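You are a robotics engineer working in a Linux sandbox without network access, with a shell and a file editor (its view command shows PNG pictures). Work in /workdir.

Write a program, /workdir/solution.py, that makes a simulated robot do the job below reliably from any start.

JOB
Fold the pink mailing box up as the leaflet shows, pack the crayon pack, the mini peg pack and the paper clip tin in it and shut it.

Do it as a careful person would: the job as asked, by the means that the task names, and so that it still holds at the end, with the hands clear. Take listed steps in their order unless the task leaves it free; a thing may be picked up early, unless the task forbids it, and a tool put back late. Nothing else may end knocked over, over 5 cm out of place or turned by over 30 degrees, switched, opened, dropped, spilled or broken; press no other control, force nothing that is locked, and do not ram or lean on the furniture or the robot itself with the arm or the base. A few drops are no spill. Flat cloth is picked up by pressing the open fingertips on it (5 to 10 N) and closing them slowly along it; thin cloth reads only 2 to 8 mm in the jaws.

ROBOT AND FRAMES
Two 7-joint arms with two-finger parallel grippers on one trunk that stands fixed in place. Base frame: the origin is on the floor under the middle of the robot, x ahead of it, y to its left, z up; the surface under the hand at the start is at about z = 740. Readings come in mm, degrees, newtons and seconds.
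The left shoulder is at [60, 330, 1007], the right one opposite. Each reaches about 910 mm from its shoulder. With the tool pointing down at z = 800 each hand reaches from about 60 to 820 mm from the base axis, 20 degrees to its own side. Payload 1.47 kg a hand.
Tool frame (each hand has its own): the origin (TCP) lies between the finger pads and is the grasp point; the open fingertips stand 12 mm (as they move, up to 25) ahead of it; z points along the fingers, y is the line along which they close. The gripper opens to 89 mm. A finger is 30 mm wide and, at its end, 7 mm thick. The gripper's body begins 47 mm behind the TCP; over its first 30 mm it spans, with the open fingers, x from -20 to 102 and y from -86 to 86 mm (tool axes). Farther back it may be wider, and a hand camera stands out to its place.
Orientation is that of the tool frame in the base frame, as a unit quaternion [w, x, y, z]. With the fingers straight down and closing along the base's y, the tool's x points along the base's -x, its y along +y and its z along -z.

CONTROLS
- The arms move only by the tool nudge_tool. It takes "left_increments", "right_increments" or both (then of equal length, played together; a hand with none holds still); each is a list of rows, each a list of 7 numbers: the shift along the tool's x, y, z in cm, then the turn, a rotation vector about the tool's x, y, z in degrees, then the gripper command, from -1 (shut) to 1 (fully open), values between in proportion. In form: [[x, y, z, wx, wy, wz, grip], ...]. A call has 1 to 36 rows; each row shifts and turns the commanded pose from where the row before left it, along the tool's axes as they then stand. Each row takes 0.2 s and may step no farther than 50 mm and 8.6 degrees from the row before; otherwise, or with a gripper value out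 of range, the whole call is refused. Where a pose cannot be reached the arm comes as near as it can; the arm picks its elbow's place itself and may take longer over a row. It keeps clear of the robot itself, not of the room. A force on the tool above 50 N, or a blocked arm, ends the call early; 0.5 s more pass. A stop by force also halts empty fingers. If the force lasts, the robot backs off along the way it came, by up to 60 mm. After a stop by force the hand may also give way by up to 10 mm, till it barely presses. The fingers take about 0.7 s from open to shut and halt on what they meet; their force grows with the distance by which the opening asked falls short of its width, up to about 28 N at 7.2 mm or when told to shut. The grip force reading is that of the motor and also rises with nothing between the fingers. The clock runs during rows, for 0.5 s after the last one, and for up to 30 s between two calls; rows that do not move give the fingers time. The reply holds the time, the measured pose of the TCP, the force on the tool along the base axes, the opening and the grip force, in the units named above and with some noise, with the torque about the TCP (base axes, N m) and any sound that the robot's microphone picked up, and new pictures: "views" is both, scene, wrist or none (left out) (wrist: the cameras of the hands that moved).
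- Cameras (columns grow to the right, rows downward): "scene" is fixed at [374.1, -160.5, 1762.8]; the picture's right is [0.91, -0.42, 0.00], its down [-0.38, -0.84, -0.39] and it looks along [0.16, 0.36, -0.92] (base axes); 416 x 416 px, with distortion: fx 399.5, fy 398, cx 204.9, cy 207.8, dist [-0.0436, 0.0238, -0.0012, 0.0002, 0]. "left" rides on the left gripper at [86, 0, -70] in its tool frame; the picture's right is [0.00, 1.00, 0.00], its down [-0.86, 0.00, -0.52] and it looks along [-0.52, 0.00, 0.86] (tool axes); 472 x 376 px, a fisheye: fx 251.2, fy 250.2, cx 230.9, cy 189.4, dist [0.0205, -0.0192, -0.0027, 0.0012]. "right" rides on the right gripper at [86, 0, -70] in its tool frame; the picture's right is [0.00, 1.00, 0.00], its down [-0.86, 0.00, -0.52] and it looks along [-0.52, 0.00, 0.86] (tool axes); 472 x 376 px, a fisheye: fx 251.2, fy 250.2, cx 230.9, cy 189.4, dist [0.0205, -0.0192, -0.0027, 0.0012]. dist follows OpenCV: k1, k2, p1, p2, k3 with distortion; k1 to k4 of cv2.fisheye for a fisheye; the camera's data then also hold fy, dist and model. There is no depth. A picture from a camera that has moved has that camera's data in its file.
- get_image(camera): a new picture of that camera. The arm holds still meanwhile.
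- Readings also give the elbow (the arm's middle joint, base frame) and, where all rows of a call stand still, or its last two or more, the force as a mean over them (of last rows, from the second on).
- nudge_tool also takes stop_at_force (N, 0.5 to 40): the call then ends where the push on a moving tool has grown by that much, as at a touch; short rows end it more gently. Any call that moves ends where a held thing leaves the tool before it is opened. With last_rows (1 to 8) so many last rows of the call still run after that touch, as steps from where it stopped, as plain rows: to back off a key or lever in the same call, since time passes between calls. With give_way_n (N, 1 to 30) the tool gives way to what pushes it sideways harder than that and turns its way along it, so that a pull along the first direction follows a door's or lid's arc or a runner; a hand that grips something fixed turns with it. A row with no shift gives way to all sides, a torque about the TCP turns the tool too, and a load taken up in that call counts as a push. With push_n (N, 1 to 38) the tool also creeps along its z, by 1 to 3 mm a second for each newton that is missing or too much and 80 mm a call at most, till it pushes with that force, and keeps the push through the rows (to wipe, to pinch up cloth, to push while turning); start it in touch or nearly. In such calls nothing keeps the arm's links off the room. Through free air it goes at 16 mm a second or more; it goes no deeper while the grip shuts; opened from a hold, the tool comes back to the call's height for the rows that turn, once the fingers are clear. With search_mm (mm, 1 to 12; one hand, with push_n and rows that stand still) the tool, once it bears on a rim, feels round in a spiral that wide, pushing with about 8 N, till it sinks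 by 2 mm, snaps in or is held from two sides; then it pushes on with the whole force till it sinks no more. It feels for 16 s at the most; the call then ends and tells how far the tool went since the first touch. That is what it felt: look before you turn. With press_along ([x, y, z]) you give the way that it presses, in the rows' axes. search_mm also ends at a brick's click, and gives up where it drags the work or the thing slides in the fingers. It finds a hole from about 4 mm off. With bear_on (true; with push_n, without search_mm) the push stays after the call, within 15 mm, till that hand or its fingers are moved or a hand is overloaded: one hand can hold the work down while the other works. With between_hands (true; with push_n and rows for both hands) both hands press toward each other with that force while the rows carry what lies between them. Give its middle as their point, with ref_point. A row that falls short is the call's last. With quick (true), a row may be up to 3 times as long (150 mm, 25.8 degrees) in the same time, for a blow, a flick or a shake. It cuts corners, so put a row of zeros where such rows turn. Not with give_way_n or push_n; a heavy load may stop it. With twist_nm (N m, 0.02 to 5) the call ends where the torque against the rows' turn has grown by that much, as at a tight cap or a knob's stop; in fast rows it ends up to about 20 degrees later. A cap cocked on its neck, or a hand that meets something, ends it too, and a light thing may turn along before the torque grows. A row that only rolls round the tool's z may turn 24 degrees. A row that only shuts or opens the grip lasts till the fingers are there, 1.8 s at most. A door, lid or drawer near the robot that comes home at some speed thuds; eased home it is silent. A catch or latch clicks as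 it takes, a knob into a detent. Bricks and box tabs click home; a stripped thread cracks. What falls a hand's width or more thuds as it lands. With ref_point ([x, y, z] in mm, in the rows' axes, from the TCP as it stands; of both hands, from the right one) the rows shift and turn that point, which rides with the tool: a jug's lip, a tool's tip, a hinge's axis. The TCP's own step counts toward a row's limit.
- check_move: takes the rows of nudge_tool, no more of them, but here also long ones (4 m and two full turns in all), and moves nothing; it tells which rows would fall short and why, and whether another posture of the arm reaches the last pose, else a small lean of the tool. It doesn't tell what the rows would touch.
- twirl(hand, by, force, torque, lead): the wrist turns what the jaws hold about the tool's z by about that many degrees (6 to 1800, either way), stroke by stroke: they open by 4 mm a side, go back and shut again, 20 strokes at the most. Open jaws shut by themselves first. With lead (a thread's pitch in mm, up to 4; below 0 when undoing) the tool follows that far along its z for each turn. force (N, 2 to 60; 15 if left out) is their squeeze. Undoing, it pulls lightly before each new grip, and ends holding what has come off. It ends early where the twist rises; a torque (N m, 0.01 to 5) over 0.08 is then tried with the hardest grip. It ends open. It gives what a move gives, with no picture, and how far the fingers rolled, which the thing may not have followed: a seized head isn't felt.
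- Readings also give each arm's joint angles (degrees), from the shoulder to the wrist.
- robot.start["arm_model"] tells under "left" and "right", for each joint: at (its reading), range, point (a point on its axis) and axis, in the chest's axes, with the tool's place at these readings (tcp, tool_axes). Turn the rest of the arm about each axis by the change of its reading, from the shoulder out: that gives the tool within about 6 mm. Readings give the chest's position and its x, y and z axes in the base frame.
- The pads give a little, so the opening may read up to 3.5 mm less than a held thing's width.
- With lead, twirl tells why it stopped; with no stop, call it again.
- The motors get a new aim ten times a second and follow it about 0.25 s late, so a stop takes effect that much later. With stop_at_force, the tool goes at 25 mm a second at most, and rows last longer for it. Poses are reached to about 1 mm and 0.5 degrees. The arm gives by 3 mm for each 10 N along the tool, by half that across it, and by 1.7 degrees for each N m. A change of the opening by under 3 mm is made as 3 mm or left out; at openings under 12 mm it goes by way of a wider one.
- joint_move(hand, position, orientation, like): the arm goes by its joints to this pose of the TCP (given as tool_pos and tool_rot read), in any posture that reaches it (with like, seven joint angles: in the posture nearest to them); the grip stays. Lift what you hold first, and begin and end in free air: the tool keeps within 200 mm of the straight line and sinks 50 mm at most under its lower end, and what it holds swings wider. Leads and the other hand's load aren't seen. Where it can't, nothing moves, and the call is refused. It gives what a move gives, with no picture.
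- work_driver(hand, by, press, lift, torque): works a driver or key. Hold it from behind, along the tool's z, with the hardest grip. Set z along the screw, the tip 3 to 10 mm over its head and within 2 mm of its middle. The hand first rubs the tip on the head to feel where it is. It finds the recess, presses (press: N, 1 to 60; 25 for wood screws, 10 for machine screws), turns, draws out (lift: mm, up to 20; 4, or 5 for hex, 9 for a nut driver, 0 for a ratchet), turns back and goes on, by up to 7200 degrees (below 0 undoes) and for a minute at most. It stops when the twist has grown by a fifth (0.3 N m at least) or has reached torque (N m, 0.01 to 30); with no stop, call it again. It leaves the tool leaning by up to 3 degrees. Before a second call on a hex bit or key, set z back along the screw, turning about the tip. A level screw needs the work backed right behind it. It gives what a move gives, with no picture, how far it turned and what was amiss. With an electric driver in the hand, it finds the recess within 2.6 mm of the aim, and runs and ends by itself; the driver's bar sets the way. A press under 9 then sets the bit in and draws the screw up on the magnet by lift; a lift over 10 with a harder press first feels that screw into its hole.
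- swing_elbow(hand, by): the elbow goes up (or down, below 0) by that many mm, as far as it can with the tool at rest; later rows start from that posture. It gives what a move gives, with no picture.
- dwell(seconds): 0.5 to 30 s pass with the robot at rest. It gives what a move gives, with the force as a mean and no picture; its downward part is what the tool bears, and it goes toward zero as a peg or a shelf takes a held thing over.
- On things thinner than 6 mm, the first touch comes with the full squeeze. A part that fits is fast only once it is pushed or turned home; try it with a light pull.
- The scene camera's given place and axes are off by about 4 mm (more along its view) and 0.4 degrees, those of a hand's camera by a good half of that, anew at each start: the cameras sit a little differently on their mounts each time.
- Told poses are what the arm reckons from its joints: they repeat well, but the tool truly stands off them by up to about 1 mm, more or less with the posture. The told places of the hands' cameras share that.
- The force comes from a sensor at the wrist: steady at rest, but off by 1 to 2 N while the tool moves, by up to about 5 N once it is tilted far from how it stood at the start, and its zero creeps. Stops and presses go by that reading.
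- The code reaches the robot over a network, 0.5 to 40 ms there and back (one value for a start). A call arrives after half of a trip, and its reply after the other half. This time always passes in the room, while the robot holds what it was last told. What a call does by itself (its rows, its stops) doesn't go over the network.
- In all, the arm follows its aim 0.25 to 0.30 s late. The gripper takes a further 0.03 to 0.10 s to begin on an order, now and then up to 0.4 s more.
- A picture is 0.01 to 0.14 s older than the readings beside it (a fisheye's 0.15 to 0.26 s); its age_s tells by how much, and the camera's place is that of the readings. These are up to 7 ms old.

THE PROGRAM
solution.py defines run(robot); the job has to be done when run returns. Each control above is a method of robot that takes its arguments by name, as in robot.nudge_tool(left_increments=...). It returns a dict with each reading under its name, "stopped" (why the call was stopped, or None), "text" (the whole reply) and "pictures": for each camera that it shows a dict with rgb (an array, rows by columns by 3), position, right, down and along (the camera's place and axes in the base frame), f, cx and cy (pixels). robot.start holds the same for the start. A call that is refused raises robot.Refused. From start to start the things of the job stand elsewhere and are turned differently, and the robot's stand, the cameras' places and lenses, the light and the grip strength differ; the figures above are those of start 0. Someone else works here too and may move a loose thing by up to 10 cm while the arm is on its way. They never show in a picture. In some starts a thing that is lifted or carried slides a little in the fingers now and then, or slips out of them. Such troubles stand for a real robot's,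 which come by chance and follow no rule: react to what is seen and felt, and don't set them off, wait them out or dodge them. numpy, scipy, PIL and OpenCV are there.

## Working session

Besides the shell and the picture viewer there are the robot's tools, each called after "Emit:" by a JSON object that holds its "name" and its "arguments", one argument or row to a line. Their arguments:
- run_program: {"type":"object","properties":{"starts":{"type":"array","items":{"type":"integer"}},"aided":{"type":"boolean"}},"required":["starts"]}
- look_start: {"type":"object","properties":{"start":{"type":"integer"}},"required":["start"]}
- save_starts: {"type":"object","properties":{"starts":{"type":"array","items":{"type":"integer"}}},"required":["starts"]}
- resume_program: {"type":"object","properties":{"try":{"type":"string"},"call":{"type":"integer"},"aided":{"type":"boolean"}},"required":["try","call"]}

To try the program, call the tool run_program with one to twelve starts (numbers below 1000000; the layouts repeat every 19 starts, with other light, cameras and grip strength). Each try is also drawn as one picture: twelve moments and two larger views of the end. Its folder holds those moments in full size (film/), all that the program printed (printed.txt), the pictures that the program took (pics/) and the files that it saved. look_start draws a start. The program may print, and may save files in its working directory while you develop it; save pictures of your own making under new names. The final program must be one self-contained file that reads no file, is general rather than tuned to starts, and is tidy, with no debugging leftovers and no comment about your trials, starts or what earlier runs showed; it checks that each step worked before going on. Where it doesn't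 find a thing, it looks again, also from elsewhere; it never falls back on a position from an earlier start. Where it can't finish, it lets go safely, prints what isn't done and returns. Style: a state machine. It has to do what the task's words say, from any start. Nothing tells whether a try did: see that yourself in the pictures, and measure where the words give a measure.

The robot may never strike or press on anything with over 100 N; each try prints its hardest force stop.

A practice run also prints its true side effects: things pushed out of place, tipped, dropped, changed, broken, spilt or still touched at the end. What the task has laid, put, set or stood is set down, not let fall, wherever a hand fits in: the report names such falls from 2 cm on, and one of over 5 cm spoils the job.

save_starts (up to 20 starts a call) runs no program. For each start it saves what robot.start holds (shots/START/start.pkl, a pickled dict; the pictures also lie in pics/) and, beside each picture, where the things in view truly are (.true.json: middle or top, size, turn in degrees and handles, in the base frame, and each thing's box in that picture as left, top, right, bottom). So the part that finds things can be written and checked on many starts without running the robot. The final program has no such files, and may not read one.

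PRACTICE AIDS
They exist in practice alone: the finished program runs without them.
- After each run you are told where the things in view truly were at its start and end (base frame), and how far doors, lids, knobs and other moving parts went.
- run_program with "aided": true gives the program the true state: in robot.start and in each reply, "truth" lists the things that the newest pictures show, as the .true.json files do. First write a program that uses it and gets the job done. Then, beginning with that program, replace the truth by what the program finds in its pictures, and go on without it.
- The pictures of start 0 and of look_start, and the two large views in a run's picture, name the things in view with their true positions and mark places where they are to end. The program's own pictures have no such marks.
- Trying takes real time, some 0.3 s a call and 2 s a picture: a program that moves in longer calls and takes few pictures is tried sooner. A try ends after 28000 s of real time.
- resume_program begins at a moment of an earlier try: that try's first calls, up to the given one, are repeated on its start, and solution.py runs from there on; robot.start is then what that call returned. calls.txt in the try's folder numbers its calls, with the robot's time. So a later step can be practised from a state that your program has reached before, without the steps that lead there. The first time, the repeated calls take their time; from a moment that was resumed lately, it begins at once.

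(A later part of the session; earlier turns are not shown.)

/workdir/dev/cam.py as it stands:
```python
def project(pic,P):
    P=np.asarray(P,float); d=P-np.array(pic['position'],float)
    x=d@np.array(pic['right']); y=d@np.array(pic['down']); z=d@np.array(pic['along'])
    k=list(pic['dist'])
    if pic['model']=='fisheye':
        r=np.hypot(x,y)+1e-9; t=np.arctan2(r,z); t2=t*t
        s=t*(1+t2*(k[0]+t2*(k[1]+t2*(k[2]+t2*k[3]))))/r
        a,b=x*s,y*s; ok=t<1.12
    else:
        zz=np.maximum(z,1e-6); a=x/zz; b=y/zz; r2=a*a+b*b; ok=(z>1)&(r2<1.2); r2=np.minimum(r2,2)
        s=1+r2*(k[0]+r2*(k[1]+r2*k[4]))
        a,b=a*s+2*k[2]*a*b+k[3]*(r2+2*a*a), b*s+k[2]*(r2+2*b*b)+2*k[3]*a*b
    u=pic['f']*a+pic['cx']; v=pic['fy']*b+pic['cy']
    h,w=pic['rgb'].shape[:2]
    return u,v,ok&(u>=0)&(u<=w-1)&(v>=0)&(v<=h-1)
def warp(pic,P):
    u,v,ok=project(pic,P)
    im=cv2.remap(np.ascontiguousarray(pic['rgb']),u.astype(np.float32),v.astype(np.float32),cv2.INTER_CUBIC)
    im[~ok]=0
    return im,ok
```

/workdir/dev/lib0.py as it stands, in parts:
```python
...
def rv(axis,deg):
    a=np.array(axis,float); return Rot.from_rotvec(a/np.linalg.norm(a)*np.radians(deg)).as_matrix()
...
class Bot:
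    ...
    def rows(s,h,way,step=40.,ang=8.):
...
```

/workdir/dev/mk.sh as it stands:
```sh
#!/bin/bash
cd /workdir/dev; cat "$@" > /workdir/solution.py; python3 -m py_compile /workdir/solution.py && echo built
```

```bash
cd /workdir/dev; cat > util.py <<'EOF'
exec(open('/workdir/dev/lib0.py').read()); exec(open('/workdir/dev/cam.py').read())
import glob,pickle,sys,os
def load(f):
    p=json.load(open(f[:-4]+'.json')); p['rgb']=cv2.cvtColor(cv2.imread(f),cv2.COLOR_BGR2RGB); return p
def save(n,im): cv2.imwrite('/workdir/v/'+n+'.png',cv2.cvtColor(im,cv2.COLOR_RGB2BGR))
def tile(ims,n):
    H=max(i.shape[0] for i in ims); Wd=max(i.shape[1] for i in ims)
    ims=[np.pad(i,((0,H-i.shape[0]),(0,Wd-i.shape[1]),(0,0))) for i in ims]
    while len(ims)%n: ims.append(ims[0]*0)
    return np.vstack([np.hstack(ims[r:r+n]) for r in range(0,len(ims),n)])
EOF
cat > t2.py <<'EOF'
exec(open('util.py').read())
c=np.array([465,-10,743.]);B=rv([0,0,1],-2)
S=0.5
A,Bb=np.meshgrid(np.arange(-300,200,S),np.arange(150,-150,-S))
P=c+np.dstack([A,Bb,A*0])@B.T
ims=[]
for f in ['003','006','008','010']:
    im,ok=warp(load(f'../runs/003_start11/pics/{f}_right.png'),P)
    for a in range(-300,200,50): cv2.line(im,(int((a+300)/S),0),(int((a+300)/S),12),(0,0,255),1)
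    for a in range(-150,150,50): cv2.line(im,(0,int((150-a)/S)),(12,int((150-a)/S)),(0,0,255),1)
    ims.append(im)
save('a',tile(ims,2))
save('b',tile([cv2.resize(load(f'../runs/003_start11/pics/{f}_right.png')['rgb'],None,fx=2,fy=2,interpolation=cv2.INTER_CUBIC) for f in ['026','038']],2))
EOF
python3 t2.py
```

```text
(no output)
```

View /workdir/v/a.png

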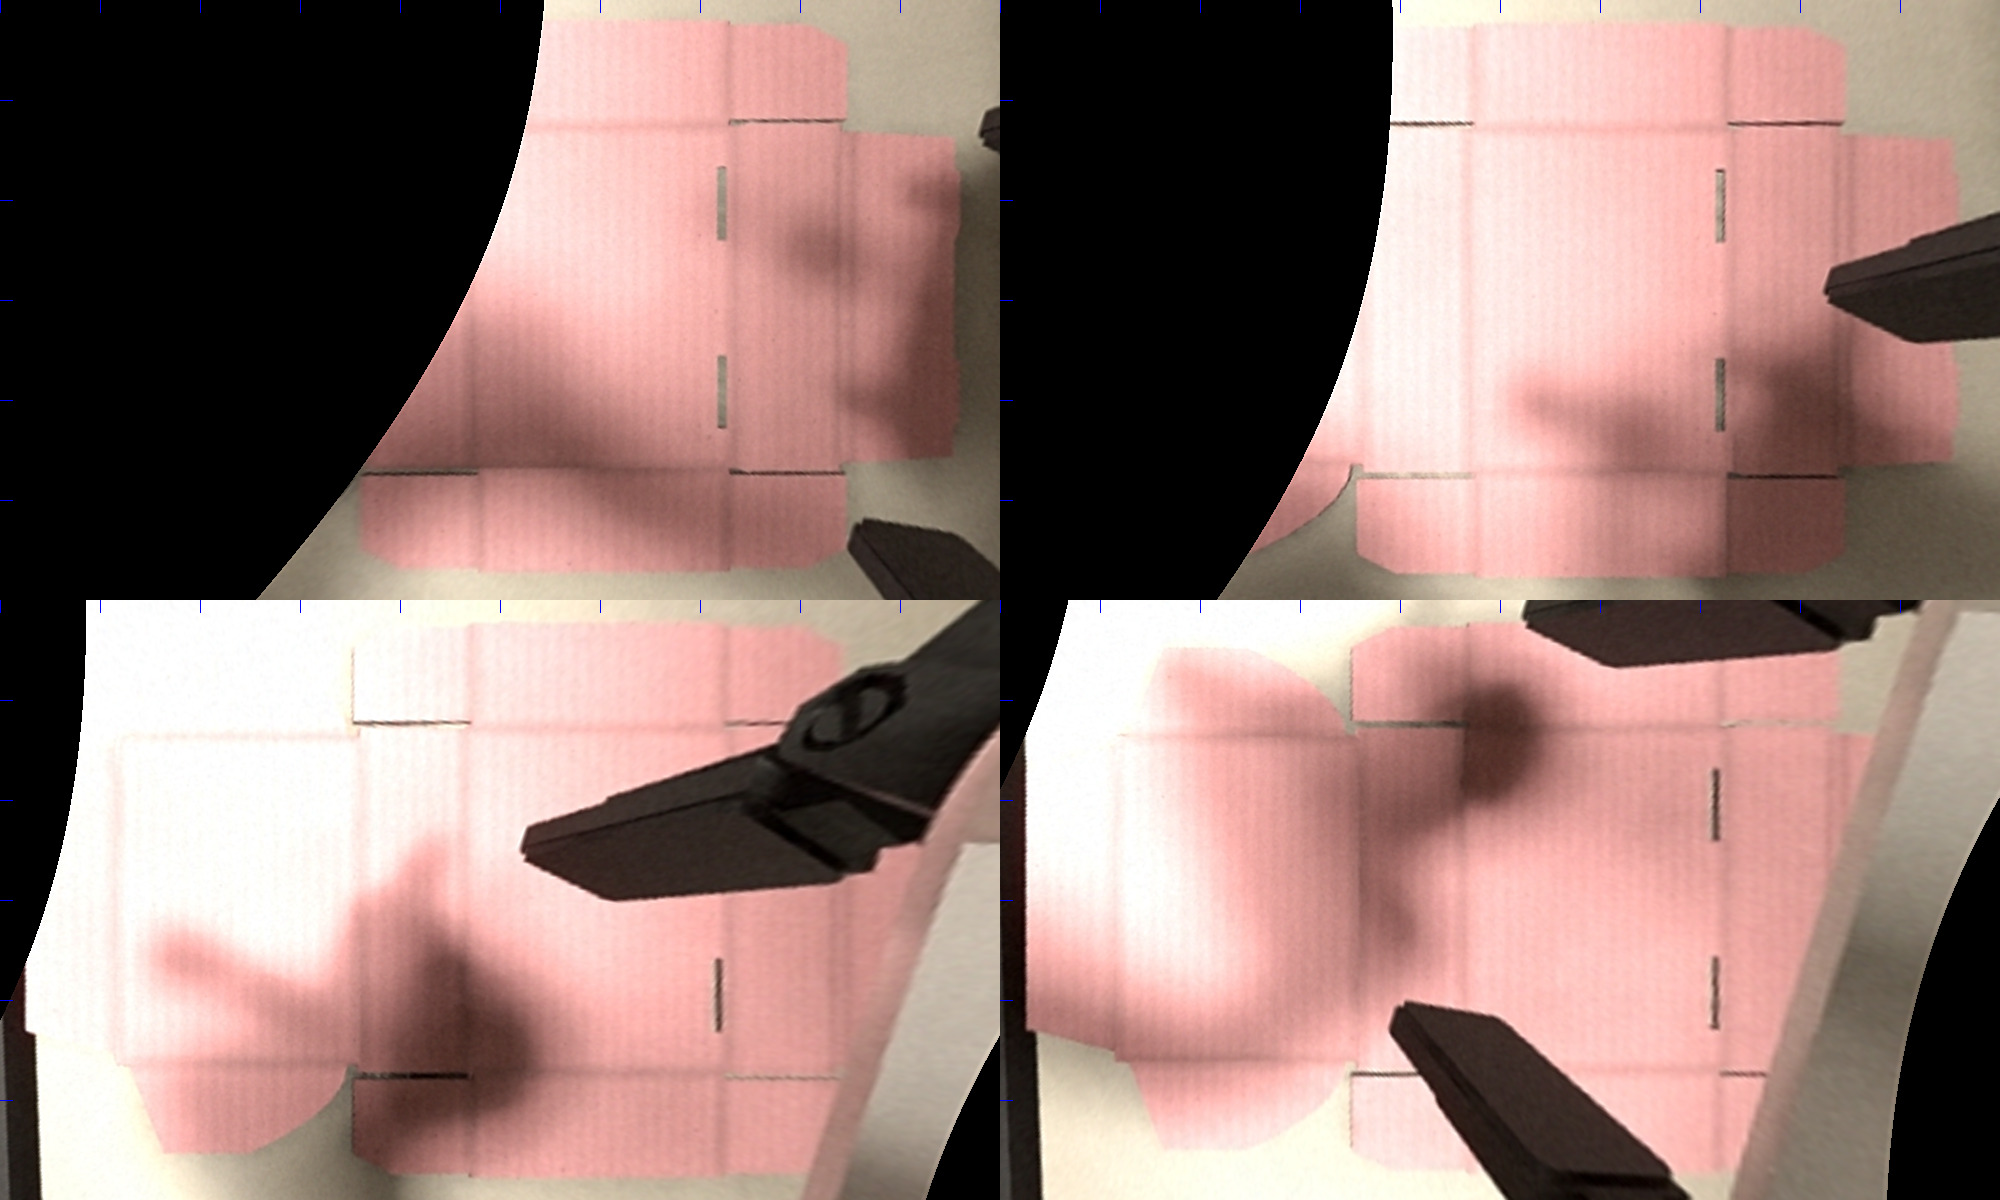

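View /workdir/v/b.png

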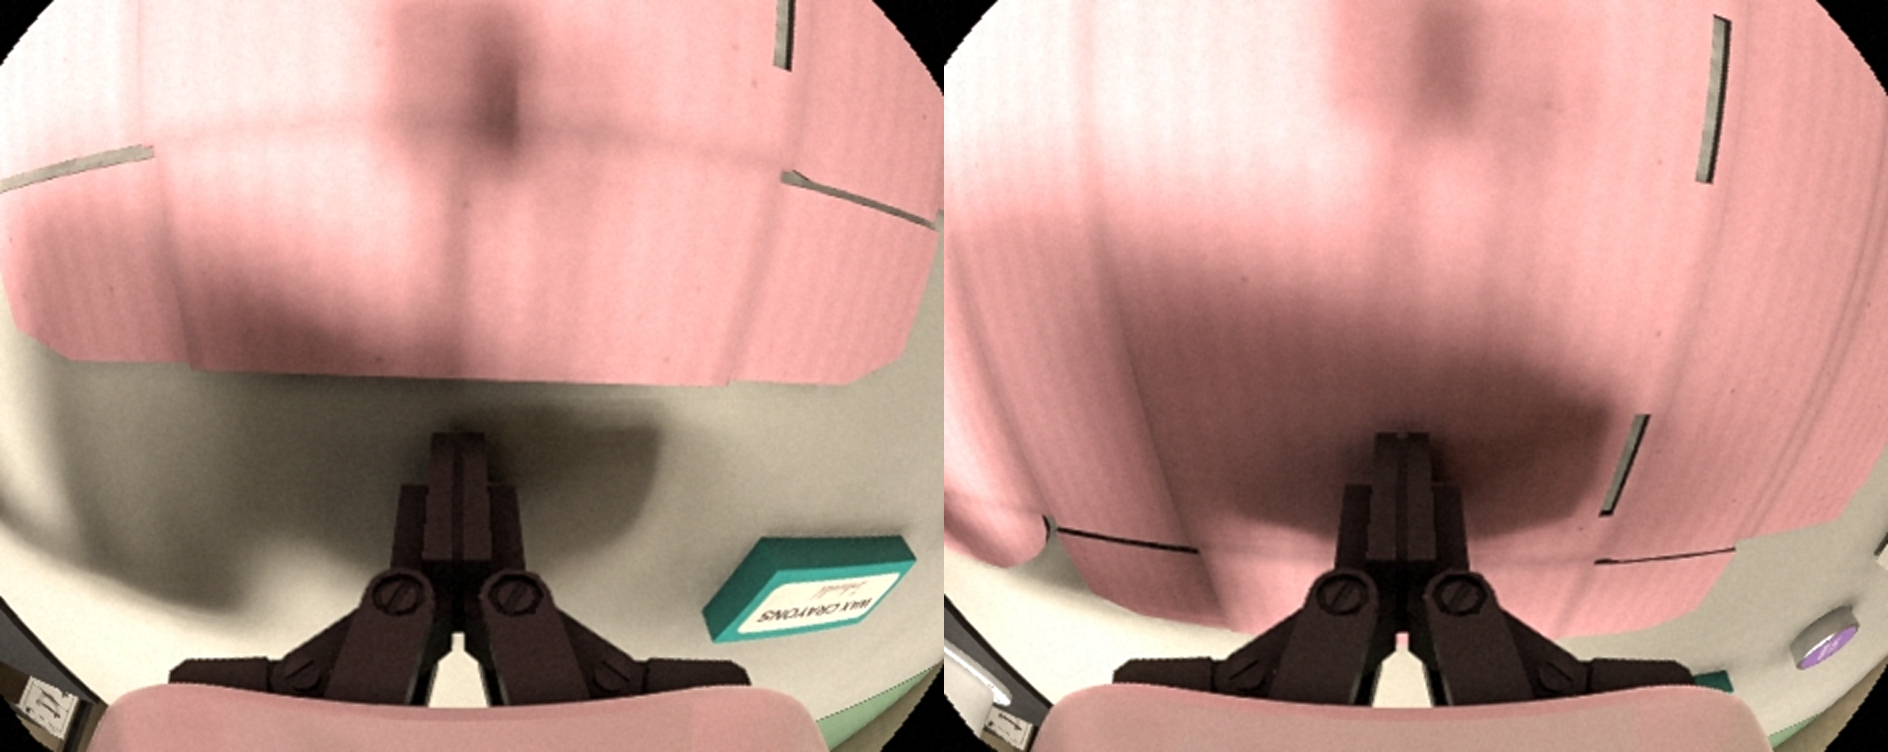

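```bash
cd /workdir/dev; cat > lib1.py <<'EOF'
import numpy as np, cv2, json, time
from scipy.spatial.transform import Rotation as Rot
np.set_printoptions(precision=1, suppress=True, linewidth=200)
def q2R(q): return Rot.from_quat([q[1],q[2],q[3],q[0]]).as_matrix()
def R2q(R):
    q=Rot.from_matrix(R).as_quat(); return [float(q[3]),float(q[0]),float(q[1]),float(q[2])]
def rv(axis,deg):
    a=np.array(axis,float); return Rot.from_rotvec(a/np.linalg.norm(a)*np.radians(deg)).as_matrix()
def unit(v):
    v=np.array(v,float); return v/np.linalg.norm(v)
def V(*a): return np.array(a,float)
EX,EY,EZ=np.eye(3)
def sind(a): return np.sin(np.radians(a))
def cosd(a): return np.cos(np.radians(a))
def down(phi): return rv(EZ,phi)@np.diag([1.,-1,-1])   # camera side toward azimuth phi
def lean(R,az,deg): return rv([-sind(az),cosd(az),0],deg)@R   # wrist leans toward azimuth az
def tipz(w): return float(np.interp(w,[0,11,22,45,67,89],[24.4,25,25.1,23.4,19.5,12.2]))
def gcmd(w): return float(np.clip(w/44.5-1,-1,1))
OTHER={'left':'right','right':'left'}
class Bot:
    def __init__(s,robot):
        s.r=robot; s.last=robot.start; s.truth={}
        s.grip={h:(-1. if robot.start[h+'_width']<1 else gcmd(robot.start[h+'_width'])) for h in OTHER}
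        s.take(robot.start); s.cmd={h:s.pose(h) for h in OTHER}; s.n=0
    def take(s,rep):
        if 'left_tool_pos' in rep: s.last=rep
        for t in rep.get('truth',[]) or []: s.truth[t['name'].replace('pink mailing box ','')]=t
        snd=[l for l in rep['text'].split('\n') if 'sound' in l.lower() or 'heard' in l.lower()]
        if snd: print('   SOUND',snd)
        return rep
    def pose(s,h): return np.array(s.last[h+'_tool_pos'],float), q2R(s.last[h+'_tool_rot'])
    def force(s,h): return np.array(s.last[h+'_contact_force'],float)
    def expand(s,h,way,step,ang):
        p,R=s.cmd[h]; g=s.grip[h]; out=[]
        for w in way:
            p1=p if w[0] is None else np.array(w[0],float); R1=R if w[1] is None else w[1]
            if len(w)>2 and w[2] is not None: g=w[2]
            r=Rot.from_matrix(R.T@R1).as_rotvec(degrees=True)
            n=max(1,int(np.ceil(max(np.linalg.norm(p1-p)/step,np.linalg.norm(r)/ang)-1e-6)))
            for i in range(1,n+1): out.append((p+(p1-p)*i/n,R@Rot.from_rotvec(r*i/n,degrees=True).as_matrix(),g))
            p,R=p1,R1
        return out
    def play(s,tracks,**kw):
        n=max(len(t) for t in tracks.values())
        tracks={h:t+[t[-1]]*(n-len(t)) for h,t in tracks.items()}
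        for i in range(0,n,36):
            args={}
            for h,t in tracks.items():
                p,R=s.cmd[h]; rows=[]
                for p1,R1,g in t[i:i+36]:
                    rows.append([float(x) for x in [*(R.T@(p1-p)/10),*Rot.from_matrix(R.T@R1).as_rotvec(degrees=True),g]]); p,R=p1,R1
                args[h+'_increments']=rows; s.cmd[h]=(p,R); s.grip[h]=g
            rep=s.take(s.r.nudge_tool(**args,**kw)); s.n+=1
            if rep['stopped'] or 'push_n' in kw or 'give_way_n' in kw:
                for h in tracks: s.cmd[h]=s.pose(h)
            if rep['stopped']:
                if 'as was asked' not in rep['stopped']: print('   STOP',rep['stopped'])
                break
            for h in tracks:
                e=np.linalg.norm(s.cmd[h][0]-s.pose(h)[0])
                if e>8: print('   OFF',h,round(e,1),rep['text'].split('clock')[0][:300])
        return rep
    def go(s,h,way,step=40.,ang=8.,**kw): return s.play({h:s.expand(h,way,step,ang)},**kw)
    def both(s,ways,step=40.,ang=8.,**kw): return s.play({h:s.expand(h,w,step,ang) for h,w in ways.items()},**kw)
    def jmove(s,h,p,R,like=None):
        kw={} if like is None else {'like':[float(x) for x in like]}
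        rep=s.take(s.r.joint_move(hand=h,position=[float(x) for x in p],orientation=R2q(R),**kw)); s.n+=1
        s.cmd[h]=s.pose(h)
        if rep['stopped']: print('   STOP',rep['stopped'])
        return rep
    def pic(s,cam):
        rep=s.take(s.r.get_image(camera=cam)); s.n+=1; return rep['pictures'][cam]
    def box(s):
        t=s.truth['pink mailing box']; c=np.array(t['centre'],float); c[2]=740
        return c,rv(EZ,t['yaw']-90)
    def angles(s,names=None):
        ab=lambda n:''.join(w[0] for w in n.split()).upper()
        return ' '.join('%s=%.0f'%(ab(t['name'][17:]),t['now']) for t in sorted(s.last.get('truth',[]),key=lambda t:t['name']) if 'now' in t and abs(t['now'])>=1)
    def show(s,h,tag='',B=None,c=None):
        p=s.pose(h)[0]; F=s.force(h)
        if B is not None: p=B.T@(p-c); F=B.T@F
        t=s.truth.get('pink mailing box',{})
        print(s.n,tag,h[0],'p',p,'F',F,'w',s.last[h+'_width'],'|',s.angles(),t.get('centre'),t.get('yaw'),t.get('tilt'))
    def J(s,h): print('   J',h,s.last[h+'_joint angles'],s.last[h+'_elbow'])
EOF
cat > e3.py <<'EOF'
def run(robot):
    b=Bot(robot); c,B=b.box()
    W=lambda *p:c+B@V(*p)
    def T(p,R,off): return (W(*p)-B@R@V(*off),B@R)
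    sh=lambda h,t='':b.show(h,t,B,c)
    Rl=lean(down(-90),90,25)
    Rr=down(0)
    b.both({'left':[(W(0,150,250),B@down(-135),-1),(W(0,150,250),B@Rl)],'right':[(W(0,-200,250),B@down(100),-1),(W(0,-200,250),B@Rr)]}); b.J('left'); b.J('right')
    b.go('left',[T((0,70,12),Rl,(-15,0,24.4))])
    b.go('left',[T((0,70,-5),Rl,(-15,0,24.4))],step=2,stop_at_force=2); sh('left')
    b.go('left',[(b.cmd['left'][0]-5*EZ,None)]); sh('left'); b.J('left')
    off=(0,-7,24.4)
    b.go('right',[T((0,-150,30),Rr,off),T((0,-150,8),Rr,off)])
    b.go('right',[T((0,-150,-5),Rr,off)],step=2,stop_at_force=2); sh('right','table'); b.J('right')
    z0=b.pose('right')[0][2]-740-24.4+0.6
    b.go('right',[T((0,-150,z0),Rr,off)]);sh('right')
    b.go('right',[T((0,-130,z0),Rr,off)],step=1.5,stop_at_force=2); sh('right','edge')
    e=(B.T@(b.pose('right')[0]-c))[1]+7
    print('edge',e)
    L=52.
    for al in [0,2,5,10,15,20,30,40,50,60]:
        r=L-0.8
        b.go('right',[T((0,e+L-r*cosd(al),z0+r*sind(al)),Rr,off)],step=3); 
        if al in(5,20,60): b.pic('scene')
        sh('right','al %d'%al)
    b.go('right',[T((0,e-20,z0+r*sind(al)),Rr,off)],step=5); b.pic('scene'); sh('right','released')
    b.take(robot.dwell(seconds=5)); b.pic('scene'); sh('right','later')
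EOF
./mk.sh lib1.py cam.py kin.py e3.py
```

```text
built
```

Emit:
{"name": "run_program", "arguments": {
  "starts": [11],
  "aided": true
}}

```text
start 11: the program ran to its end; ended at 35 s after 25 calls; force stops 0; side effects: parcel is still touched; picture: runs/004_start11/film.png
truly, at the start (base frame, mm): pink mailing box middle [465.0, -10.0, 741.0], turned 88.0 degrees; crayon pack middle [601.0, -243.0, 748.0], turned 169.0 degrees; pink mailing box inside top [463.0, -10.0, 743.0], turned 88.0 degrees; mini peg pack middle [699.0, 345.0, 748.0], turned 152.0 degrees; paper clip tin middle [719.0, -213.0, 748.0], turned 115.0 degrees; pink mailing box right side middle [469.0, 103.0, 741.0], turned to -0.0 degrees (shut 90.0, open 0.0); pink mailing box right back ear middle [377.0, 106.0, 741.0], turned to 0.0 degrees (shut 90.0, open 0.0); pink mailing box left side middle [461.0, -123.0, 741.0], turned to -0.0 degrees (shut 90.0, open 0.0); pink mailing box right front ear middle [561.0, 100.0, 741.0], turned to -0.0 degrees (shut 90.0, open 0.0); pink mailing box left back ear middle [368.0, -119.0, 741.0], turned to 0.0 degrees (shut 90.0, open 0.0); pink mailing box back wall middle [372.0, -6.0, 741.0], turned to -0.0 degrees (shut 90.0, open 0.0); pink mailing box right lid wing middle [284.0, 98.0, 741.0], turned to 0.0 degrees (shut 90.0, open 0.0); pink mailing box left front ear middle [553.0, -126.0, 741.0], turned to -0.0 degrees (shut 90.0, open 0.0); pink mailing box front wall middle [558.0, -13.0, 741.0], turned to -0.0 degrees (shut 90.0, open 0.0); pink mailing box left lid wing middle [277.0, -105.0, 741.0], turned to 0.0 degrees (shut 90.0, open 0.0); pink mailing box wall top middle [588.0, -14.0, 741.0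], turned to -0.0 degrees (shut 90.0, open 0.0)
truly, at the end (base frame, mm): pink mailing box middle [465.0, -7.0, 741.0], turned 88.0 degrees; crayon pack middle [601.0, -243.0, 748.0], turned 169.0 degrees; pink mailing box inside top [464.0, -7.0, 743.0], turned 88.0 degrees; mini peg pack middle [699.0, 345.0, 748.0], turned 152.0 degrees; paper clip tin middle [719.0, -213.0, 748.0], turned 115.0 degrees; pink mailing box right side middle [469.0, 106.0, 742.0], turned to 0.0 degrees (shut 90.0, open 0.0); pink mailing box left side middle [462.0, -120.0, 741.0], turned to -0.0 degrees (shut 90.0, open 0.0); pink mailing box right front ear middle [561.0, 103.0, 742.0], turned to -0.0 degrees (shut 90.0, open 0.0); pink mailing box right back ear middle [376.0, 109.0, 742.0], turned to 0.0 degrees (shut 90.0, open 0.0); pink mailing box front wall middle [559.0, -10.0, 741.0], turned to -0.0 degrees (shut 90.0, open 0.0); pink mailing box back wall middle [372.0, -4.0, 741.0], turned to 0.0 degrees (shut 90.0, open 0.0); pink mailing box left back ear middle [369.0, -117.0, 742.0], turned to 0.0 degrees (shut 90.0, open 0.0); pink mailing box left front ear middle [554.0, -123.0, 742.0], turned to 0.0 degrees (shut 90.0, open 0.0); pink mailing box wall top middle [588.0, -11.0, 741.0], turned to -0.0 degrees (shut 90.0, open 0.0); pink mailing box inner wall middle [618.0, -12.0, 741.0], turned to 0.0 degrees (shut 90.0, open 0.0); pink mailing box right lid wing middle [284.0, 101.0, 742.0], turned to 0.0 degrees (shut 90.0, open 0.0)
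truly, parts that move: pink mailing box right side turns from 90 (shut) to 0 (open) degrees: -0 at the start, -0 to -0 on the way, 0 at the end; pink mailing box right back ear turns from 90 (shut) to 0 (open) degrees: 0 at the start, 0 to 0 on the way, 0 at the end; pink mailing box left side turns from 90 (shut) to 0 (open) degrees: -0 at the start, -0 to -0 on the way, -0 at the end; pink mailing box right front ear turns from 90 (shut) to 0 (open) degrees: -0 at the start, -0 to -0 on the way, -0 at the end; pink mailing box left back ear turns from 90 (shut) to 0 (open) degrees: 0 at the start, 0 to 0 on the way, 0 at the end; pink mailing box back wall turns from 90 (shut) to 0 (open) degrees: -0 at the start, -0 to -0 on the way, 0 at the end; pink mailing box right lid wing turns from 90 (shut) to 0 (open) degrees: 0 at the start, 0 to 0 on the way, 0 at the end; pink mailing box left front ear turns from 90 (shut) to 0 (open) degrees: -0 at the start, -0 to -0 on the way, 0 at the end
   J left [40.5, -9.2, -24.9, 126.1, 24.0, 58.6, -88.5] [73.9, 346.9, 1303.9]
   J right [51.7, -13.3, -32.3, 124.8, -7.5, 66.7, 25.3] [67.1, -366.0, 1302.0]
3  l p [ 0.5 67.  31.2] F [ 0.5 -0.9  0.2] w 0.0 |  [465.0, -10.0, 741.0] 88.0 0
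4  l p [ 0.7 66.9 30.8] F [-3.4  0.9 10. ] w 0.0 |  [465.0, -10.0, 741.0] 88.0 0
   J left [44.6, 21.3, -16.0, 128.9, 59.7, 32.5, -114.0] [179.0, 232.0, 1262.1]
6 table r p [  -0.7 -155.8   24.1] F [-0.   0.1  0.2] w 0.0 |  [465.0, -10.0, 741.0] 88.0 0
   J right [51.4, 17.0, -27.7, 136.6, 16.3, 29.3, 12.4] [160.1, -243.9, 1274.0]
7  r p [   0.6 -157.5   24.3] F [0.1 0.1 0.1] w 0.0 |  [465.0, -10.0, 741.0] 88.0 0
8 edge r p [   0.2 -144.8   24.4] F [ 0.1 -0.1  0.1] w 0.0 |  [465.0, -7.0, 742.0] 88.0 0
edge -137.7828602035054
9 al 0 r p [   0.1 -144.9   24.5] F [ 0.1 -0.1  0.1] w 0.0 |  [465.0, -7.0, 742.0] 88.0 0
10 al 2 r p [   0.  -144.7   26.8] F [-0.   0.1  0. ] w 0.0 |  [465.0, -7.0, 742.0] 88.0 0
12 al 5 r p [  -0.1 -144.4   29.3] F [0.1 0.  0. ] w 0.0 |  [465.0, -7.0, 742.0] 88.0 0
13 al 10 r p [  -0.4 -143.4   33.6] F [ 0.1 -0.1 -0.1] w 0.0 |  [465.0, -7.0, 742.0] 88.0 0
14 al 15 r p [   0.7 -142.5   38.6] F [ 0.  -0.2 -0.1] w 0.0 |  [465.0, -7.0, 742.0] 88.0 0
16 al 20 r p [  -0.6 -140.5   43. ] F [-0.   0.1 -0.3] w 0.0 |  [465.0, -7.0, 741.0] 88.0 0
17 al 30 r p [   0.3 -137.    50.6] F [ 0.  -0.1 -0.2] w 0.0 |  [465.0, -7.0, 741.0] 88.0 0
18 al 40 r p [   0.2 -131.9   58. ] F [-0.1 -0.  -0.2] w 0.0 |  [465.0, -7.0, 741.0] 88.0 0
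19 al 50 r p [  -0.6 -125.7   64.3] F [0.1 0.  0. ] w 0.0 |  [465.0, -7.0, 741.0] 88.0 0
21 al 60 r p [  -0.3 -118.8   69.5] F [ 0.  -0.2 -0.1] w 0.0 |  [465.0, -7.0, 741.0] 88.0 0
23 released r p [   0.2 -164.1   68.8] F [0.1 0.2 0.1] w 0.0 |  [465.0, -7.0, 741.0] 88.0 0
24 later r p [   0.2 -163.9   68.8] F [-0.   0.3  0. ] w 0.0 |  [465.0, -7.0, 741.0] 88.0 0
```

```bash
cd /workdir; cat runs/004*/printed.txt | cut -c1-220
```

```text
   J left [40.5, -9.2, -24.9, 126.1, 24.0, 58.6, -88.5] [73.9, 346.9, 1303.9]
   J right [51.7, -13.3, -32.3, 124.8, -7.5, 66.7, 25.3] [67.1, -366.0, 1302.0]
3  l p [ 0.5 67.  31.2] F [ 0.5 -0.9  0.2] w 0.0 |  [465.0, -10.0, 741.0] 88.0 0
4  l p [ 0.7 66.9 30.8] F [-3.4  0.9 10. ] w 0.0 |  [465.0, -10.0, 741.0] 88.0 0
   J left [44.6, 21.3, -16.0, 128.9, 59.7, 32.5, -114.0] [179.0, 232.0, 1262.1]
6 table r p [  -0.7 -155.8   24.1] F [-0.   0.1  0.2] w 0.0 |  [465.0, -10.0, 741.0] 88.0 0
   J right [51.4, 17.0, -27.7, 136.6, 16.3, 29.3, 12.4] [160.1, -243.9, 1274.0]
7  r p [   0.6 -157.5   24.3] F [0.1 0.1 0.1] w 0.0 |  [465.0, -10.0, 741.0] 88.0 0
8 edge r p [   0.2 -144.8   24.4] F [ 0.1 -0.1  0.1] w 0.0 |  [465.0, -7.0, 742.0] 88.0 0
edge -137.7828602035054
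9 al 0 r p [   0.1 -144.9   24.5] F [ 0.1 -0.1  0.1] w 0.0 |  [465.0, -7.0, 742.0] 88.0 0
10 al 2 r p [   0.  -144.7   26.8] F [-0.   0.1  0. ] w 0.0 |  [465.0, -7.0, 742.0] 88.0 0
12 al 5 r p [  -0.1 -144.4   29.3] F [0.1 0.  0. ] w 0.0 |  [465.0, -7.0, 742.0] 88.0 0
13 al 10 r p [  -0.4 -143.4   33.6] F [ 0.1 -0.1 -0.1] w 0.0 |  [465.0, -7.0, 742.0] 88.0 0
14 al 15 r p [   0.7 -142.5   38.6] F [ 0.  -0.2 -0.1] w 0.0 |  [465.0, -7.0, 742.0] 88.0 0
16 al 20 r p [  -0.6 -140.5   43. ] F [-0.   0.1 -0.3] w 0.0 |  [465.0, -7.0, 741.0] 88.0 0
17 al 30 r p [   0.3 -137.    50.6] F [ 0.  -0.1 -0.2] w 0.0 |  [465.0, -7.0, 741.0] 88.0 0
18 al 40 r p [   0.2 -131.9   58. ] F [-0.1 -0.  -0.2] w 0.0 |  [465.0, -7.0, 741.0] 88.0 0
19 al 50 r p [  -0.6 -125.7   64.3] F [0.1 0.  0. ] w 0.0 |  [465.0, -7.0, 741.0] 88.0 0
21 al 60 r p [  -0.3 -118.8   69.5] F [ 0.  -0.2 -0.1] w 0.0 |  [465.0, -7.0, 741.0] 88.0 0
23 released r p [   0.2 -164.1   68.8] F [0.1 0.2 0.1] w 0.0 |  [465.0, -7.0, 741.0] 88.0 0
24 later r p [   0.2 -163.9   68.8] F [-0.   0.3  0. ] w 0.0 |  [465.0, -7.0, 741.0] 88.0 0
```

```bash
cd /workdir/dev; cat > e3.py <<'EOF'
def run(robot):
    b=Bot(robot); c,B=b.box()
    W=lambda *p:c+B@V(*p)
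    def T(p,R,off): return (W(*p)-B@R@V(*off),B@R)
    sh=lambda h,t='':b.show(h,t,B,c)
    Rl=lean(down(-90),90,25)
    Rr=down(0)
    b.both({'left':[(W(0,150,250),B@down(-135),-1),(W(0,150,250),B@Rl)],'right':[(W(0,-200,250),B@down(100),-1),(W(0,-200,250),B@Rr)]})
    b.go('left',[T((0,70,12),Rl,(-15,0,24.4))])
    b.go('left',[T((0,70,-5),Rl,(-15,0,24.4))],step=2,stop_at_force=2); sh('left')
    b.go('left',[(b.cmd['left'][0]-10*EZ,None)]); sh('left')
    off=(0,-7,24.4)
    b.go('right',[T((0,-146,30),Rr,off),T((0,-146,8),Rr,off)])
    b.go('right',[T((0,-146,-5),Rr,off)],step=2,stop_at_force=2); sh('right','table')
    b.go('right',[(b.cmd['right'][0]+0.5*EZ,None)]);sh('right')
    kw=dict(push_n=4,press_along=[0,-1,0])
    rep=b.go('right',[(None,None)]*8,**kw); sh('right','edge'); print(rep['text'][:rep['text'].find('clock')], rep['clock'])
    L=52.; a0=0
    for al in [3,6,10,15,20,30,40,50,60]:
        d=B@V(0,L*(cosd(a0)-cosd(al)),L*(sind(al)-sind(a0))); a0=al
        b.go('right',[(b.cmd['right'][0]+d,None)],step=1,**kw) 
        sh('right','al %d'%al)
    b.go('right',[(b.cmd['right'][0]-B@EY*40,None)],step=5); sh('right','released')
    b.take(robot.dwell(seconds=5)); sh('right','later')
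EOF
./mk.sh lib1.py cam.py kin.py e3.py
```

```text
built
```

Emit:
{"name": "run_program", "arguments": {
  "starts": [11],
  "aided": true
}}

```text
start 11: the program ran to its end; ended at 42 s after 19 calls; force stops 0; side effects: parcel is still touched; picture: runs/005_start11/film.png
truly, at the start (base frame, mm): pink mailing box middle [465.0, -10.0, 741.0], turned 88.0 degrees; crayon pack middle [601.0, -243.0, 748.0], turned 169.0 degrees; pink mailing box inside top [463.0, -10.0, 743.0], turned 88.0 degrees; mini peg pack middle [699.0, 345.0, 748.0], turned 152.0 degrees; paper clip tin middle [719.0, -213.0, 748.0], turned 115.0 degrees; pink mailing box right side middle [469.0, 103.0, 741.0], turned to -0.0 degrees (shut 90.0, open 0.0); pink mailing box right back ear middle [377.0, 106.0, 741.0], turned to 0.0 degrees (shut 90.0, open 0.0); pink mailing box left side middle [461.0, -123.0, 741.0], turned to -0.0 degrees (shut 90.0, open 0.0); pink mailing box right front ear middle [561.0, 100.0, 741.0], turned to -0.0 degrees (shut 90.0, open 0.0); pink mailing box left back ear middle [368.0, -119.0, 741.0], turned to 0.0 degrees (shut 90.0, open 0.0); pink mailing box back wall middle [372.0, -6.0, 741.0], turned to -0.0 degrees (shut 90.0, open 0.0); pink mailing box right lid wing middle [284.0, 98.0, 741.0], turned to 0.0 degrees (shut 90.0, open 0.0); pink mailing box left front ear middle [553.0, -126.0, 741.0], turned to -0.0 degrees (shut 90.0, open 0.0); pink mailing box front wall middle [558.0, -13.0, 741.0], turned to -0.0 degrees (shut 90.0, open 0.0); pink mailing box left lid wing middle [277.0, -105.0, 741.0], turned to 0.0 degrees (shut 90.0, open 0.0); pink mailing box wall top middle [588.0, -14.0, 741.0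], turned to -0.0 degrees (shut 90.0, open 0.0)
truly, at the end (base frame, mm): pink mailing box middle [466.0, -6.0, 741.0], turned 88.0 degrees; crayon pack middle [601.0, -243.0, 748.0], turned 169.0 degrees; pink mailing box inside top [464.0, -6.0, 743.0], turned 88.0 degrees; mini peg pack middle [699.0, 345.0, 748.0], turned 152.0 degrees; paper clip tin middle [719.0, -213.0, 748.0], turned 115.0 degrees; pink mailing box right side middle [470.0, 107.0, 742.0], turned to 0.1 degrees (shut 90.0, open 0.0); pink mailing box left side middle [462.0, -119.0, 741.0], turned to 0.0 degrees (shut 90.0, open 0.0); pink mailing box right front ear middle [562.0, 104.0, 742.0], turned to -0.0 degrees (shut 90.0, open 0.0); pink mailing box right back ear middle [377.0, 110.0, 742.0], turned to 0.1 degrees (shut 90.0, open 0.0); pink mailing box front wall middle [559.0, -9.0, 742.0], turned to 0.0 degrees (shut 90.0, open 0.0); pink mailing box back wall middle [373.0, -3.0, 741.0], turned to 0.0 degrees (shut 90.0, open 0.0); pink mailing box left back ear middle [369.0, -116.0, 742.0], turned to 0.0 degrees (shut 90.0, open 0.0); pink mailing box left front ear middle [554.0, -122.0, 742.0], turned to 0.0 degrees (shut 90.0, open 0.0); pink mailing box wall top middle [589.0, -10.0, 742.0], turned to -0.0 degrees (shut 90.0, open 0.0); pink mailing box inner wall middle [618.0, -11.0, 742.0], turned to -0.0 degrees (shut 90.0, open 0.0); pink mailing box right lid wing middle [285.0, 102.0, 742.0], turned to 0.0 degrees (shut 90.0, open 0.0)
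truly, parts that move: pink mailing box right side turns from 90 (shut) to 0 (open) degrees: -0 at the start, -0 to 0.1 on the way, 0.1 at the end; pink mailing box right back ear turns from 90 (shut) to 0 (open) degrees: 0 at the start, 0 to 0.1 on the way, 0.1 at the end; pink mailing box left side turns from 90 (shut) to 0 (open) degrees: -0 at the start, -0 to -0 on the way, 0 at the end; pink mailing box right front ear turns from 90 (shut) to 0 (open) degrees: -0 at the start, -0 to -0 on the way, -0 at the end; pink mailing box left back ear turns from 90 (shut) to 0 (open) degrees: 0 at the start, 0 to 0 on the way, 0 at the end; pink mailing box back wall turns from 90 (shut) to 0 (open) degrees: -0 at the start, -0 to 0.1 on the way, 0 at the end; pink mailing box right lid wing turns from 90 (shut) to 0 (open) degrees: 0 at the start, 0 to 0 on the way, 0 at the end; pink mailing box left front ear turns from 90 (shut) to 0 (open) degrees: -0 at the start, -0 to -0 on the way, 0 at the end
3  l p [ 0.5 67.  31.2] F [ 0.5 -0.9  0.2] w 0.0 |  [465.0, -10.0, 741.0] 88.0 0
   OFF left 9.6 
4  l p [ 1.6 66.6 30.7] F [-7.2  2.6 20.5] w 0.0 |  [466.0, -10.0, 741.0] 88.0 0
6 table r p [  -1.  -152.3   24.3] F [ 0.  -0.3  0.5] w 0.0 |  [466.0, -10.0, 741.0] 88.0 0
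7  r p [  -1.  -152.3   24.3] F [ 0.  -0.2  0.4] w 0.0 |  [466.0, -10.0, 741.0] 88.0 0
8 edge r p [  -0.4 -142.9   24.2] F [ 0.4 -1.5  0. ] w 0.0 |  [466.0, -7.0, 742.0] 88.0 0
 16.6
9 al 3 r p [  -0.3 -140.3   27.7] F [ 0.1 -0.1 -0.1] w 0.0 |  [466.0, -6.0, 741.0] 88.0 0
10 al 6 r p [  -0.9 -135.5   29.8] F [ 0.  -0.1  0. ] w 0.0 |  [466.0, -6.0, 741.0] 88.0 0
11 al 10 r p [  -0.6 -127.7   33.8] F [-0.1 -0.2  0. ] w 0.0 |  [466.0, -6.0, 741.0] 88.0 0
12 al 15 r p [  -0.4 -119.3   37.8] F [ 0.  -0.1 -0.1] w 0.0 |  [466.0, -6.0, 741.0] 88.0 0
13 al 20 r p [  -0.7 -109.1   42.6] F [ 0.   0.  -0.1] w 0.0 |  [466.0, -6.0, 741.0] 88.0 0
14 al 30 r p [ -0.6 -88.8  50.9] F [ 0.1 -0.2  0.2] w 0.0 |  [466.0, -6.0, 741.0] 88.0 0
15 al 40 r p [ -0.9 -67.4  57.3] F [ 0.1 -0.2 -0.1] w 0.0 |  [466.0, -6.0, 741.0] 88.0 0
16 al 50 r p [ -0.4 -44.2  63.4] F [ 0.1 -0.1  0.1] w 0.0 |  [466.0, -6.0, 741.0] 88.0 0
17 al 60 r p [ -0.6 -39.6  66.1] F [ 0.6 -4.7 -3. ] w 0.0 |  [466.0, -6.0, 741.0] 88.0 0
18 released r p [ -0.2 -76.6  68.8] F [-0.   0.1  0.1] w 0.0 |  [466.0, -6.0, 741.0] 88.0 0
18 later r p [ -0.4 -76.2  68.7] F [-0.   0.2  0.1] w 0.0 |  [466.0, -6.0, 741.0] 88.0 0
```

```bash
cd /workdir/dev; sed -i "s/'%s=%.0f'%(ab/'%s=%.1f'%(ab/; s/abs(t\['now'\])>=1)/abs(t['now'])>=.3)/; s/if e>8: print/if e>14: print/" lib1.py; cat > e3.py <<'EOF'
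def run(robot):
    b=Bot(robot); c,B=b.box()
    W=lambda *p:c+B@V(*p)
    def T(p,R,off): return (W(*p)-B@R@V(*off),B@R)
    sh=lambda h,t='':b.show(h,t,B,c)
    Rl=lean(down(-90),90,25)
    Rr=down(0)
    b.both({'left':[(W(0,150,250),B@down(-135),-1),(W(0,150,250),B@Rl)],'right':[(W(0,-200,250),B@down(100),-1),(W(0,-200,250),B@Rr)]})
    b.go('left',[T((0,70,12),Rl,(-15,0,24.4))])
    b.go('left',[T((0,70,-5),Rl,(-15,0,24.4))],step=2,stop_at_force=2)
    b.go('left',[(b.cmd['left'][0]-10*EZ,None)]); sh('left')
    off=(0,-7,24.4)
    b.go('right',[T((0,-143,30),Rr,off),T((0,-143,8),Rr,off)])
    b.go('right',[T((0,-143,-5),Rr,off)],step=2,stop_at_force=2); sh('right','table')
    b.go('right',[(b.cmd['right'][0]+0.5*EZ,None)])
    for k in range(20):
        b.go('right',[(b.cmd['right'][0]+B@EY*0.7,None),(None,None),(None,None)]); sh('right','in')
        if -(B.T@b.force('right'))[1]>5: break
    for k in range(14):
        b.go('right',[(b.cmd['right'][0]+EZ*0.7+B@EY*0.01*k,None),(None,None),(None,None)]); sh('right','up')
EOF
./mk.sh lib1.py cam.py kin.py e3.py
```

```text
built
```

Emit:
{"name": "run_program", "arguments": {
  "starts": [11],
  "aided": true
}}

```text
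start 11: the program ran to its end; ended at 54 s after 41 calls; force stops 0; side effects: parcel is still touched; picture: runs/006_start11/film.png
truly, at the start (base frame, mm): pink mailing box middle [465.0, -10.0, 741.0], turned 88.0 degrees; crayon pack middle [601.0, -243.0, 748.0], turned 169.0 degrees; pink mailing box inside top [463.0, -10.0, 743.0], turned 88.0 degrees; mini peg pack middle [699.0, 345.0, 748.0], turned 152.0 degrees; paper clip tin middle [719.0, -213.0, 748.0], turned 115.0 degrees; pink mailing box right side middle [469.0, 103.0, 741.0], turned to -0.0 degrees (shut 90.0, open 0.0); pink mailing box right back ear middle [377.0, 106.0, 741.0], turned to 0.0 degrees (shut 90.0, open 0.0); pink mailing box left side middle [461.0, -123.0, 741.0], turned to -0.0 degrees (shut 90.0, open 0.0); pink mailing box right front ear middle [561.0, 100.0, 741.0], turned to -0.0 degrees (shut 90.0, open 0.0); pink mailing box left back ear middle [368.0, -119.0, 741.0], turned to 0.0 degrees (shut 90.0, open 0.0); pink mailing box back wall middle [372.0, -6.0, 741.0], turned to -0.0 degrees (shut 90.0, open 0.0); pink mailing box right lid wing middle [284.0, 98.0, 741.0], turned to 0.0 degrees (shut 90.0, open 0.0); pink mailing box left front ear middle [553.0, -126.0, 741.0], turned to -0.0 degrees (shut 90.0, open 0.0); pink mailing box front wall middle [558.0, -13.0, 741.0], turned to -0.0 degrees (shut 90.0, open 0.0); pink mailing box left lid wing middle [277.0, -105.0, 741.0], turned to 0.0 degrees (shut 90.0, open 0.0); pink mailing box wall top middle [588.0, -14.0, 741.0], turned to -0.0 degrees (shut 90.0, open 0.0)
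truly, at the end (base frame, mm): pink mailing box middle [466.0, -8.0, 741.0], turned 88.0 degrees; crayon pack middle [601.0, -243.0, 748.0], turned 169.0 degrees; pink mailing box inside top [464.0, -8.0, 743.0], turned 88.0 degrees; mini peg pack middle [699.0, 345.0, 748.0], turned 152.0 degrees; paper clip tin middle [719.0, -213.0, 748.0], turned 115.0 degrees; pink mailing box left side middle [462.0, -121.0, 741.0], turned to -0.0 degrees (shut 90.0, open 0.0); pink mailing box right side middle [470.0, 105.0, 742.0], turned to 0.1 degrees (shut 90.0, open 0.0); pink mailing box left back ear middle [370.0, -118.0, 742.0], turned to 0.1 degrees (shut 90.0, open 0.0); pink mailing box left front ear middle [555.0, -124.0, 742.0], turned to 0.0 degrees (shut 90.0, open 0.0); pink mailing box right front ear middle [562.0, 102.0, 742.0], turned to -0.0 degrees (shut 90.0, open 0.0); pink mailing box right back ear middle [377.0, 108.0, 742.0], turned to 0.0 degrees (shut 90.0, open 0.0); pink mailing box front wall middle [559.0, -11.0, 742.0], turned to 0.0 degrees (shut 90.0, open 0.0); pink mailing box back wall middle [373.0, -5.0, 741.0], turned to 0.0 degrees (shut 90.0, open 0.0); pink mailing box wall top middle [589.0, -12.0, 742.0], turned to -0.0 degrees (shut 90.0, open 0.0); pink mailing box inner wall middle [619.0, -13.0, 742.0], turned to -0.0 degrees (shut 90.0, open 0.0); pink mailing box left lid wing middle [279.0, -103.0, 742.0], turned to -0.0 degrees (shut 90.0, open 0.0)
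truly, parts that move: pink mailing box right side turns from 90 (shut) to 0 (open) degrees: -0 at the start, -0 to 0.1 on the way, 0.1 at the end; pink mailing box right back ear turns from 90 (shut) to 0 (open) degrees: 0 at the start, 0 to 0.1 on the way, 0 at the end; pink mailing box left side turns from 90 (shut) to 0 (open) degrees: -0 at the start, -0 to -0 on the way, -0 at the end; pink mailing box right front ear turns from 90 (shut) to 0 (open) degrees: -0 at the start, -0 to -0 on the way, -0 at the end; pink mailing box left back ear turns from 90 (shut) to 0 (open) degrees: 0 at the start, 0 to 0.1 on the way, 0.1 at the end; pink mailing box back wall turns from 90 (shut) to 0 (open) degrees: -0 at the start, -0 to 0.1 on the way, 0 at the end; pink mailing box right lid wing turns from 90 (shut) to 0 (open) degrees: 0 at the start, 0 to 0 on the way, 0 at the end; pink mailing box left front ear turns from 90 (shut) to 0 (open) degrees: -0 at the start, -0 to -0 on the way, 0 at the end
] 88.0 0
14 in r p [  -0.2 -145.3   24.3] F [ 0.2 -1.9  0.5] w 0.0 |  [466.0, -10.0, 741.0] 88.0 0
15 in r p [  -0.3 -145.2   24.3] F [ 0.3 -1.9  0.5] w 0.0 |  [466.0, -10.0, 741.0] 88.0 0
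16 in r p [   0.  -143.3   25.2] F [0.2 0.5 1.6] w 0.0 |  [466.0, -8.0, 741.0] 88.0 0
17 in r p [  -0.8 -143.    25.4] F [ 0.1 -0.8  1.3] w 0.0 |  [466.0, -8.0, 741.0] 88.0 0
18 in r p [  -0.8 -143.    25.7] F [-0.8 -1.3  2.4] w 0.0 |  [466.0, -8.0, 741.0] 88.0 0
19 in r p [  -0.6 -142.1   26.4] F [-1.1 -2.6  4.5] w 0.0 |  [466.0, -8.0, 741.0] 88.0 0
20 in r p [  -0.6 -142.1   26.5] F [-1.2 -2.4  4.6] w 0.0 |  [466.0, -8.0, 741.0] 88.0 0
21 in r p [   0.  -141.    26.8] F [-0.6 -2.6  4.9] w 0.0 |  [466.0, -8.0, 741.0] 88.0 0
22 in r p [   0.  -141.    26.8] F [-0.9 -2.9  5. ] w 0.0 |  [466.0, -8.0, 741.0] 88.0 0
23 in r p [   0.1 -140.2   26.7] F [ 0.1 -2.9  4.9] w 0.0 |  [466.0, -8.0, 741.0] 88.0 0
24 in r p [   0.2 -139.5   26.9] F [ 0.  -3.   5.1] w 0.0 |  [466.0, -8.0, 741.0] 88.0 0
25 in r p [   0.2 -138.7   27. ] F [ 0.2 -2.7  5.1] w 0.0 |  [466.0, -8.0, 741.0] 88.0 0
26 in r p [   0.1 -137.5   27.1] F [ 0.1 -2.3  4.7] w 0.0 |  [466.0, -8.0, 741.0] 88.0 0
27 in r p [   0.1 -137.5   27.1] F [ 0.2 -2.2  4.7] w 0.0 |  [466.0, -8.0, 741.0] 88.0 0
28 up r p [   0.1 -137.5   27.1] F [ 0.3 -2.4  4.7] w 0.0 |  [466.0, -8.0, 741.0] 88.0 0
29 up r p [   0.1 -136.8   27.2] F [ 0.2 -1.3  2.6] w 0.0 |  [466.0, -8.0, 741.0] 88.0 0
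30 up r p [   0.1 -136.8   27.2] F [ 0.2 -1.3  2.6] w 0.0 |  [466.0, -8.0, 741.0] 88.0 0
31 up r p [  -0.6 -136.    27.1] F [ 0.  -0.1  0.2] w 0.0 |  [466.0, -8.0, 741.0] 88.0 0
32 up r p [  -0.6 -136.2   28.2] F [ 0.  -0.3  0.1] w 0.0 |  [466.0, -8.0, 741.0] 88.0 0
33 up r p [  -0.5 -136.2   28.2] F [ 0.  -0.2  0.1] w 0.0 |  [466.0, -8.0, 741.0] 88.0 0
34 up r p [  -0.8 -136.1   29.5] F [ 0.  -0.2  0. ] w 0.0 |  [466.0, -8.0, 741.0] 88.0 0
35 up r p [  -0.7 -136.2   30.5] F [ 0.1  0.  -0.1] w 0.0 |  [466.0, -8.0, 741.0] 88.0 0
36 up r p [  -0.7 -136.2   30.5] F [ 0.2 -0.1  0. ] w 0.0 |  [466.0, -8.0, 741.0] 88.0 0
37 up r p [  -0.8 -136.    31.4] F [-0.1 -0.  -0.2] w 0.0 |  [466.0, -8.0, 741.0] 88.0 0
38 up r p [  -0.9 -136.1   32.2] F [-0.1 -0.1 -0.2] w 0.0 |  [466.0, -8.0, 741.0] 88.0 0
39 up r p [  -0.8 -136.1   32.2] F [ 0.   0.  -0.1] w 0.0 |  [466.0, -8.0, 741.0] 88.0 0
40 up r p [  -0.5 -135.9   33.5] F [ 0.1 -0.1  0.1] w 0.0 |  [466.0, -8.0, 741.0] 88.0 0
41 up r p [  -1.2 -135.    34.1] F [ 0.1 -0.1  0. ] w 0.0 |  [466.0, -8.0, 741.0] 88.0 0
```

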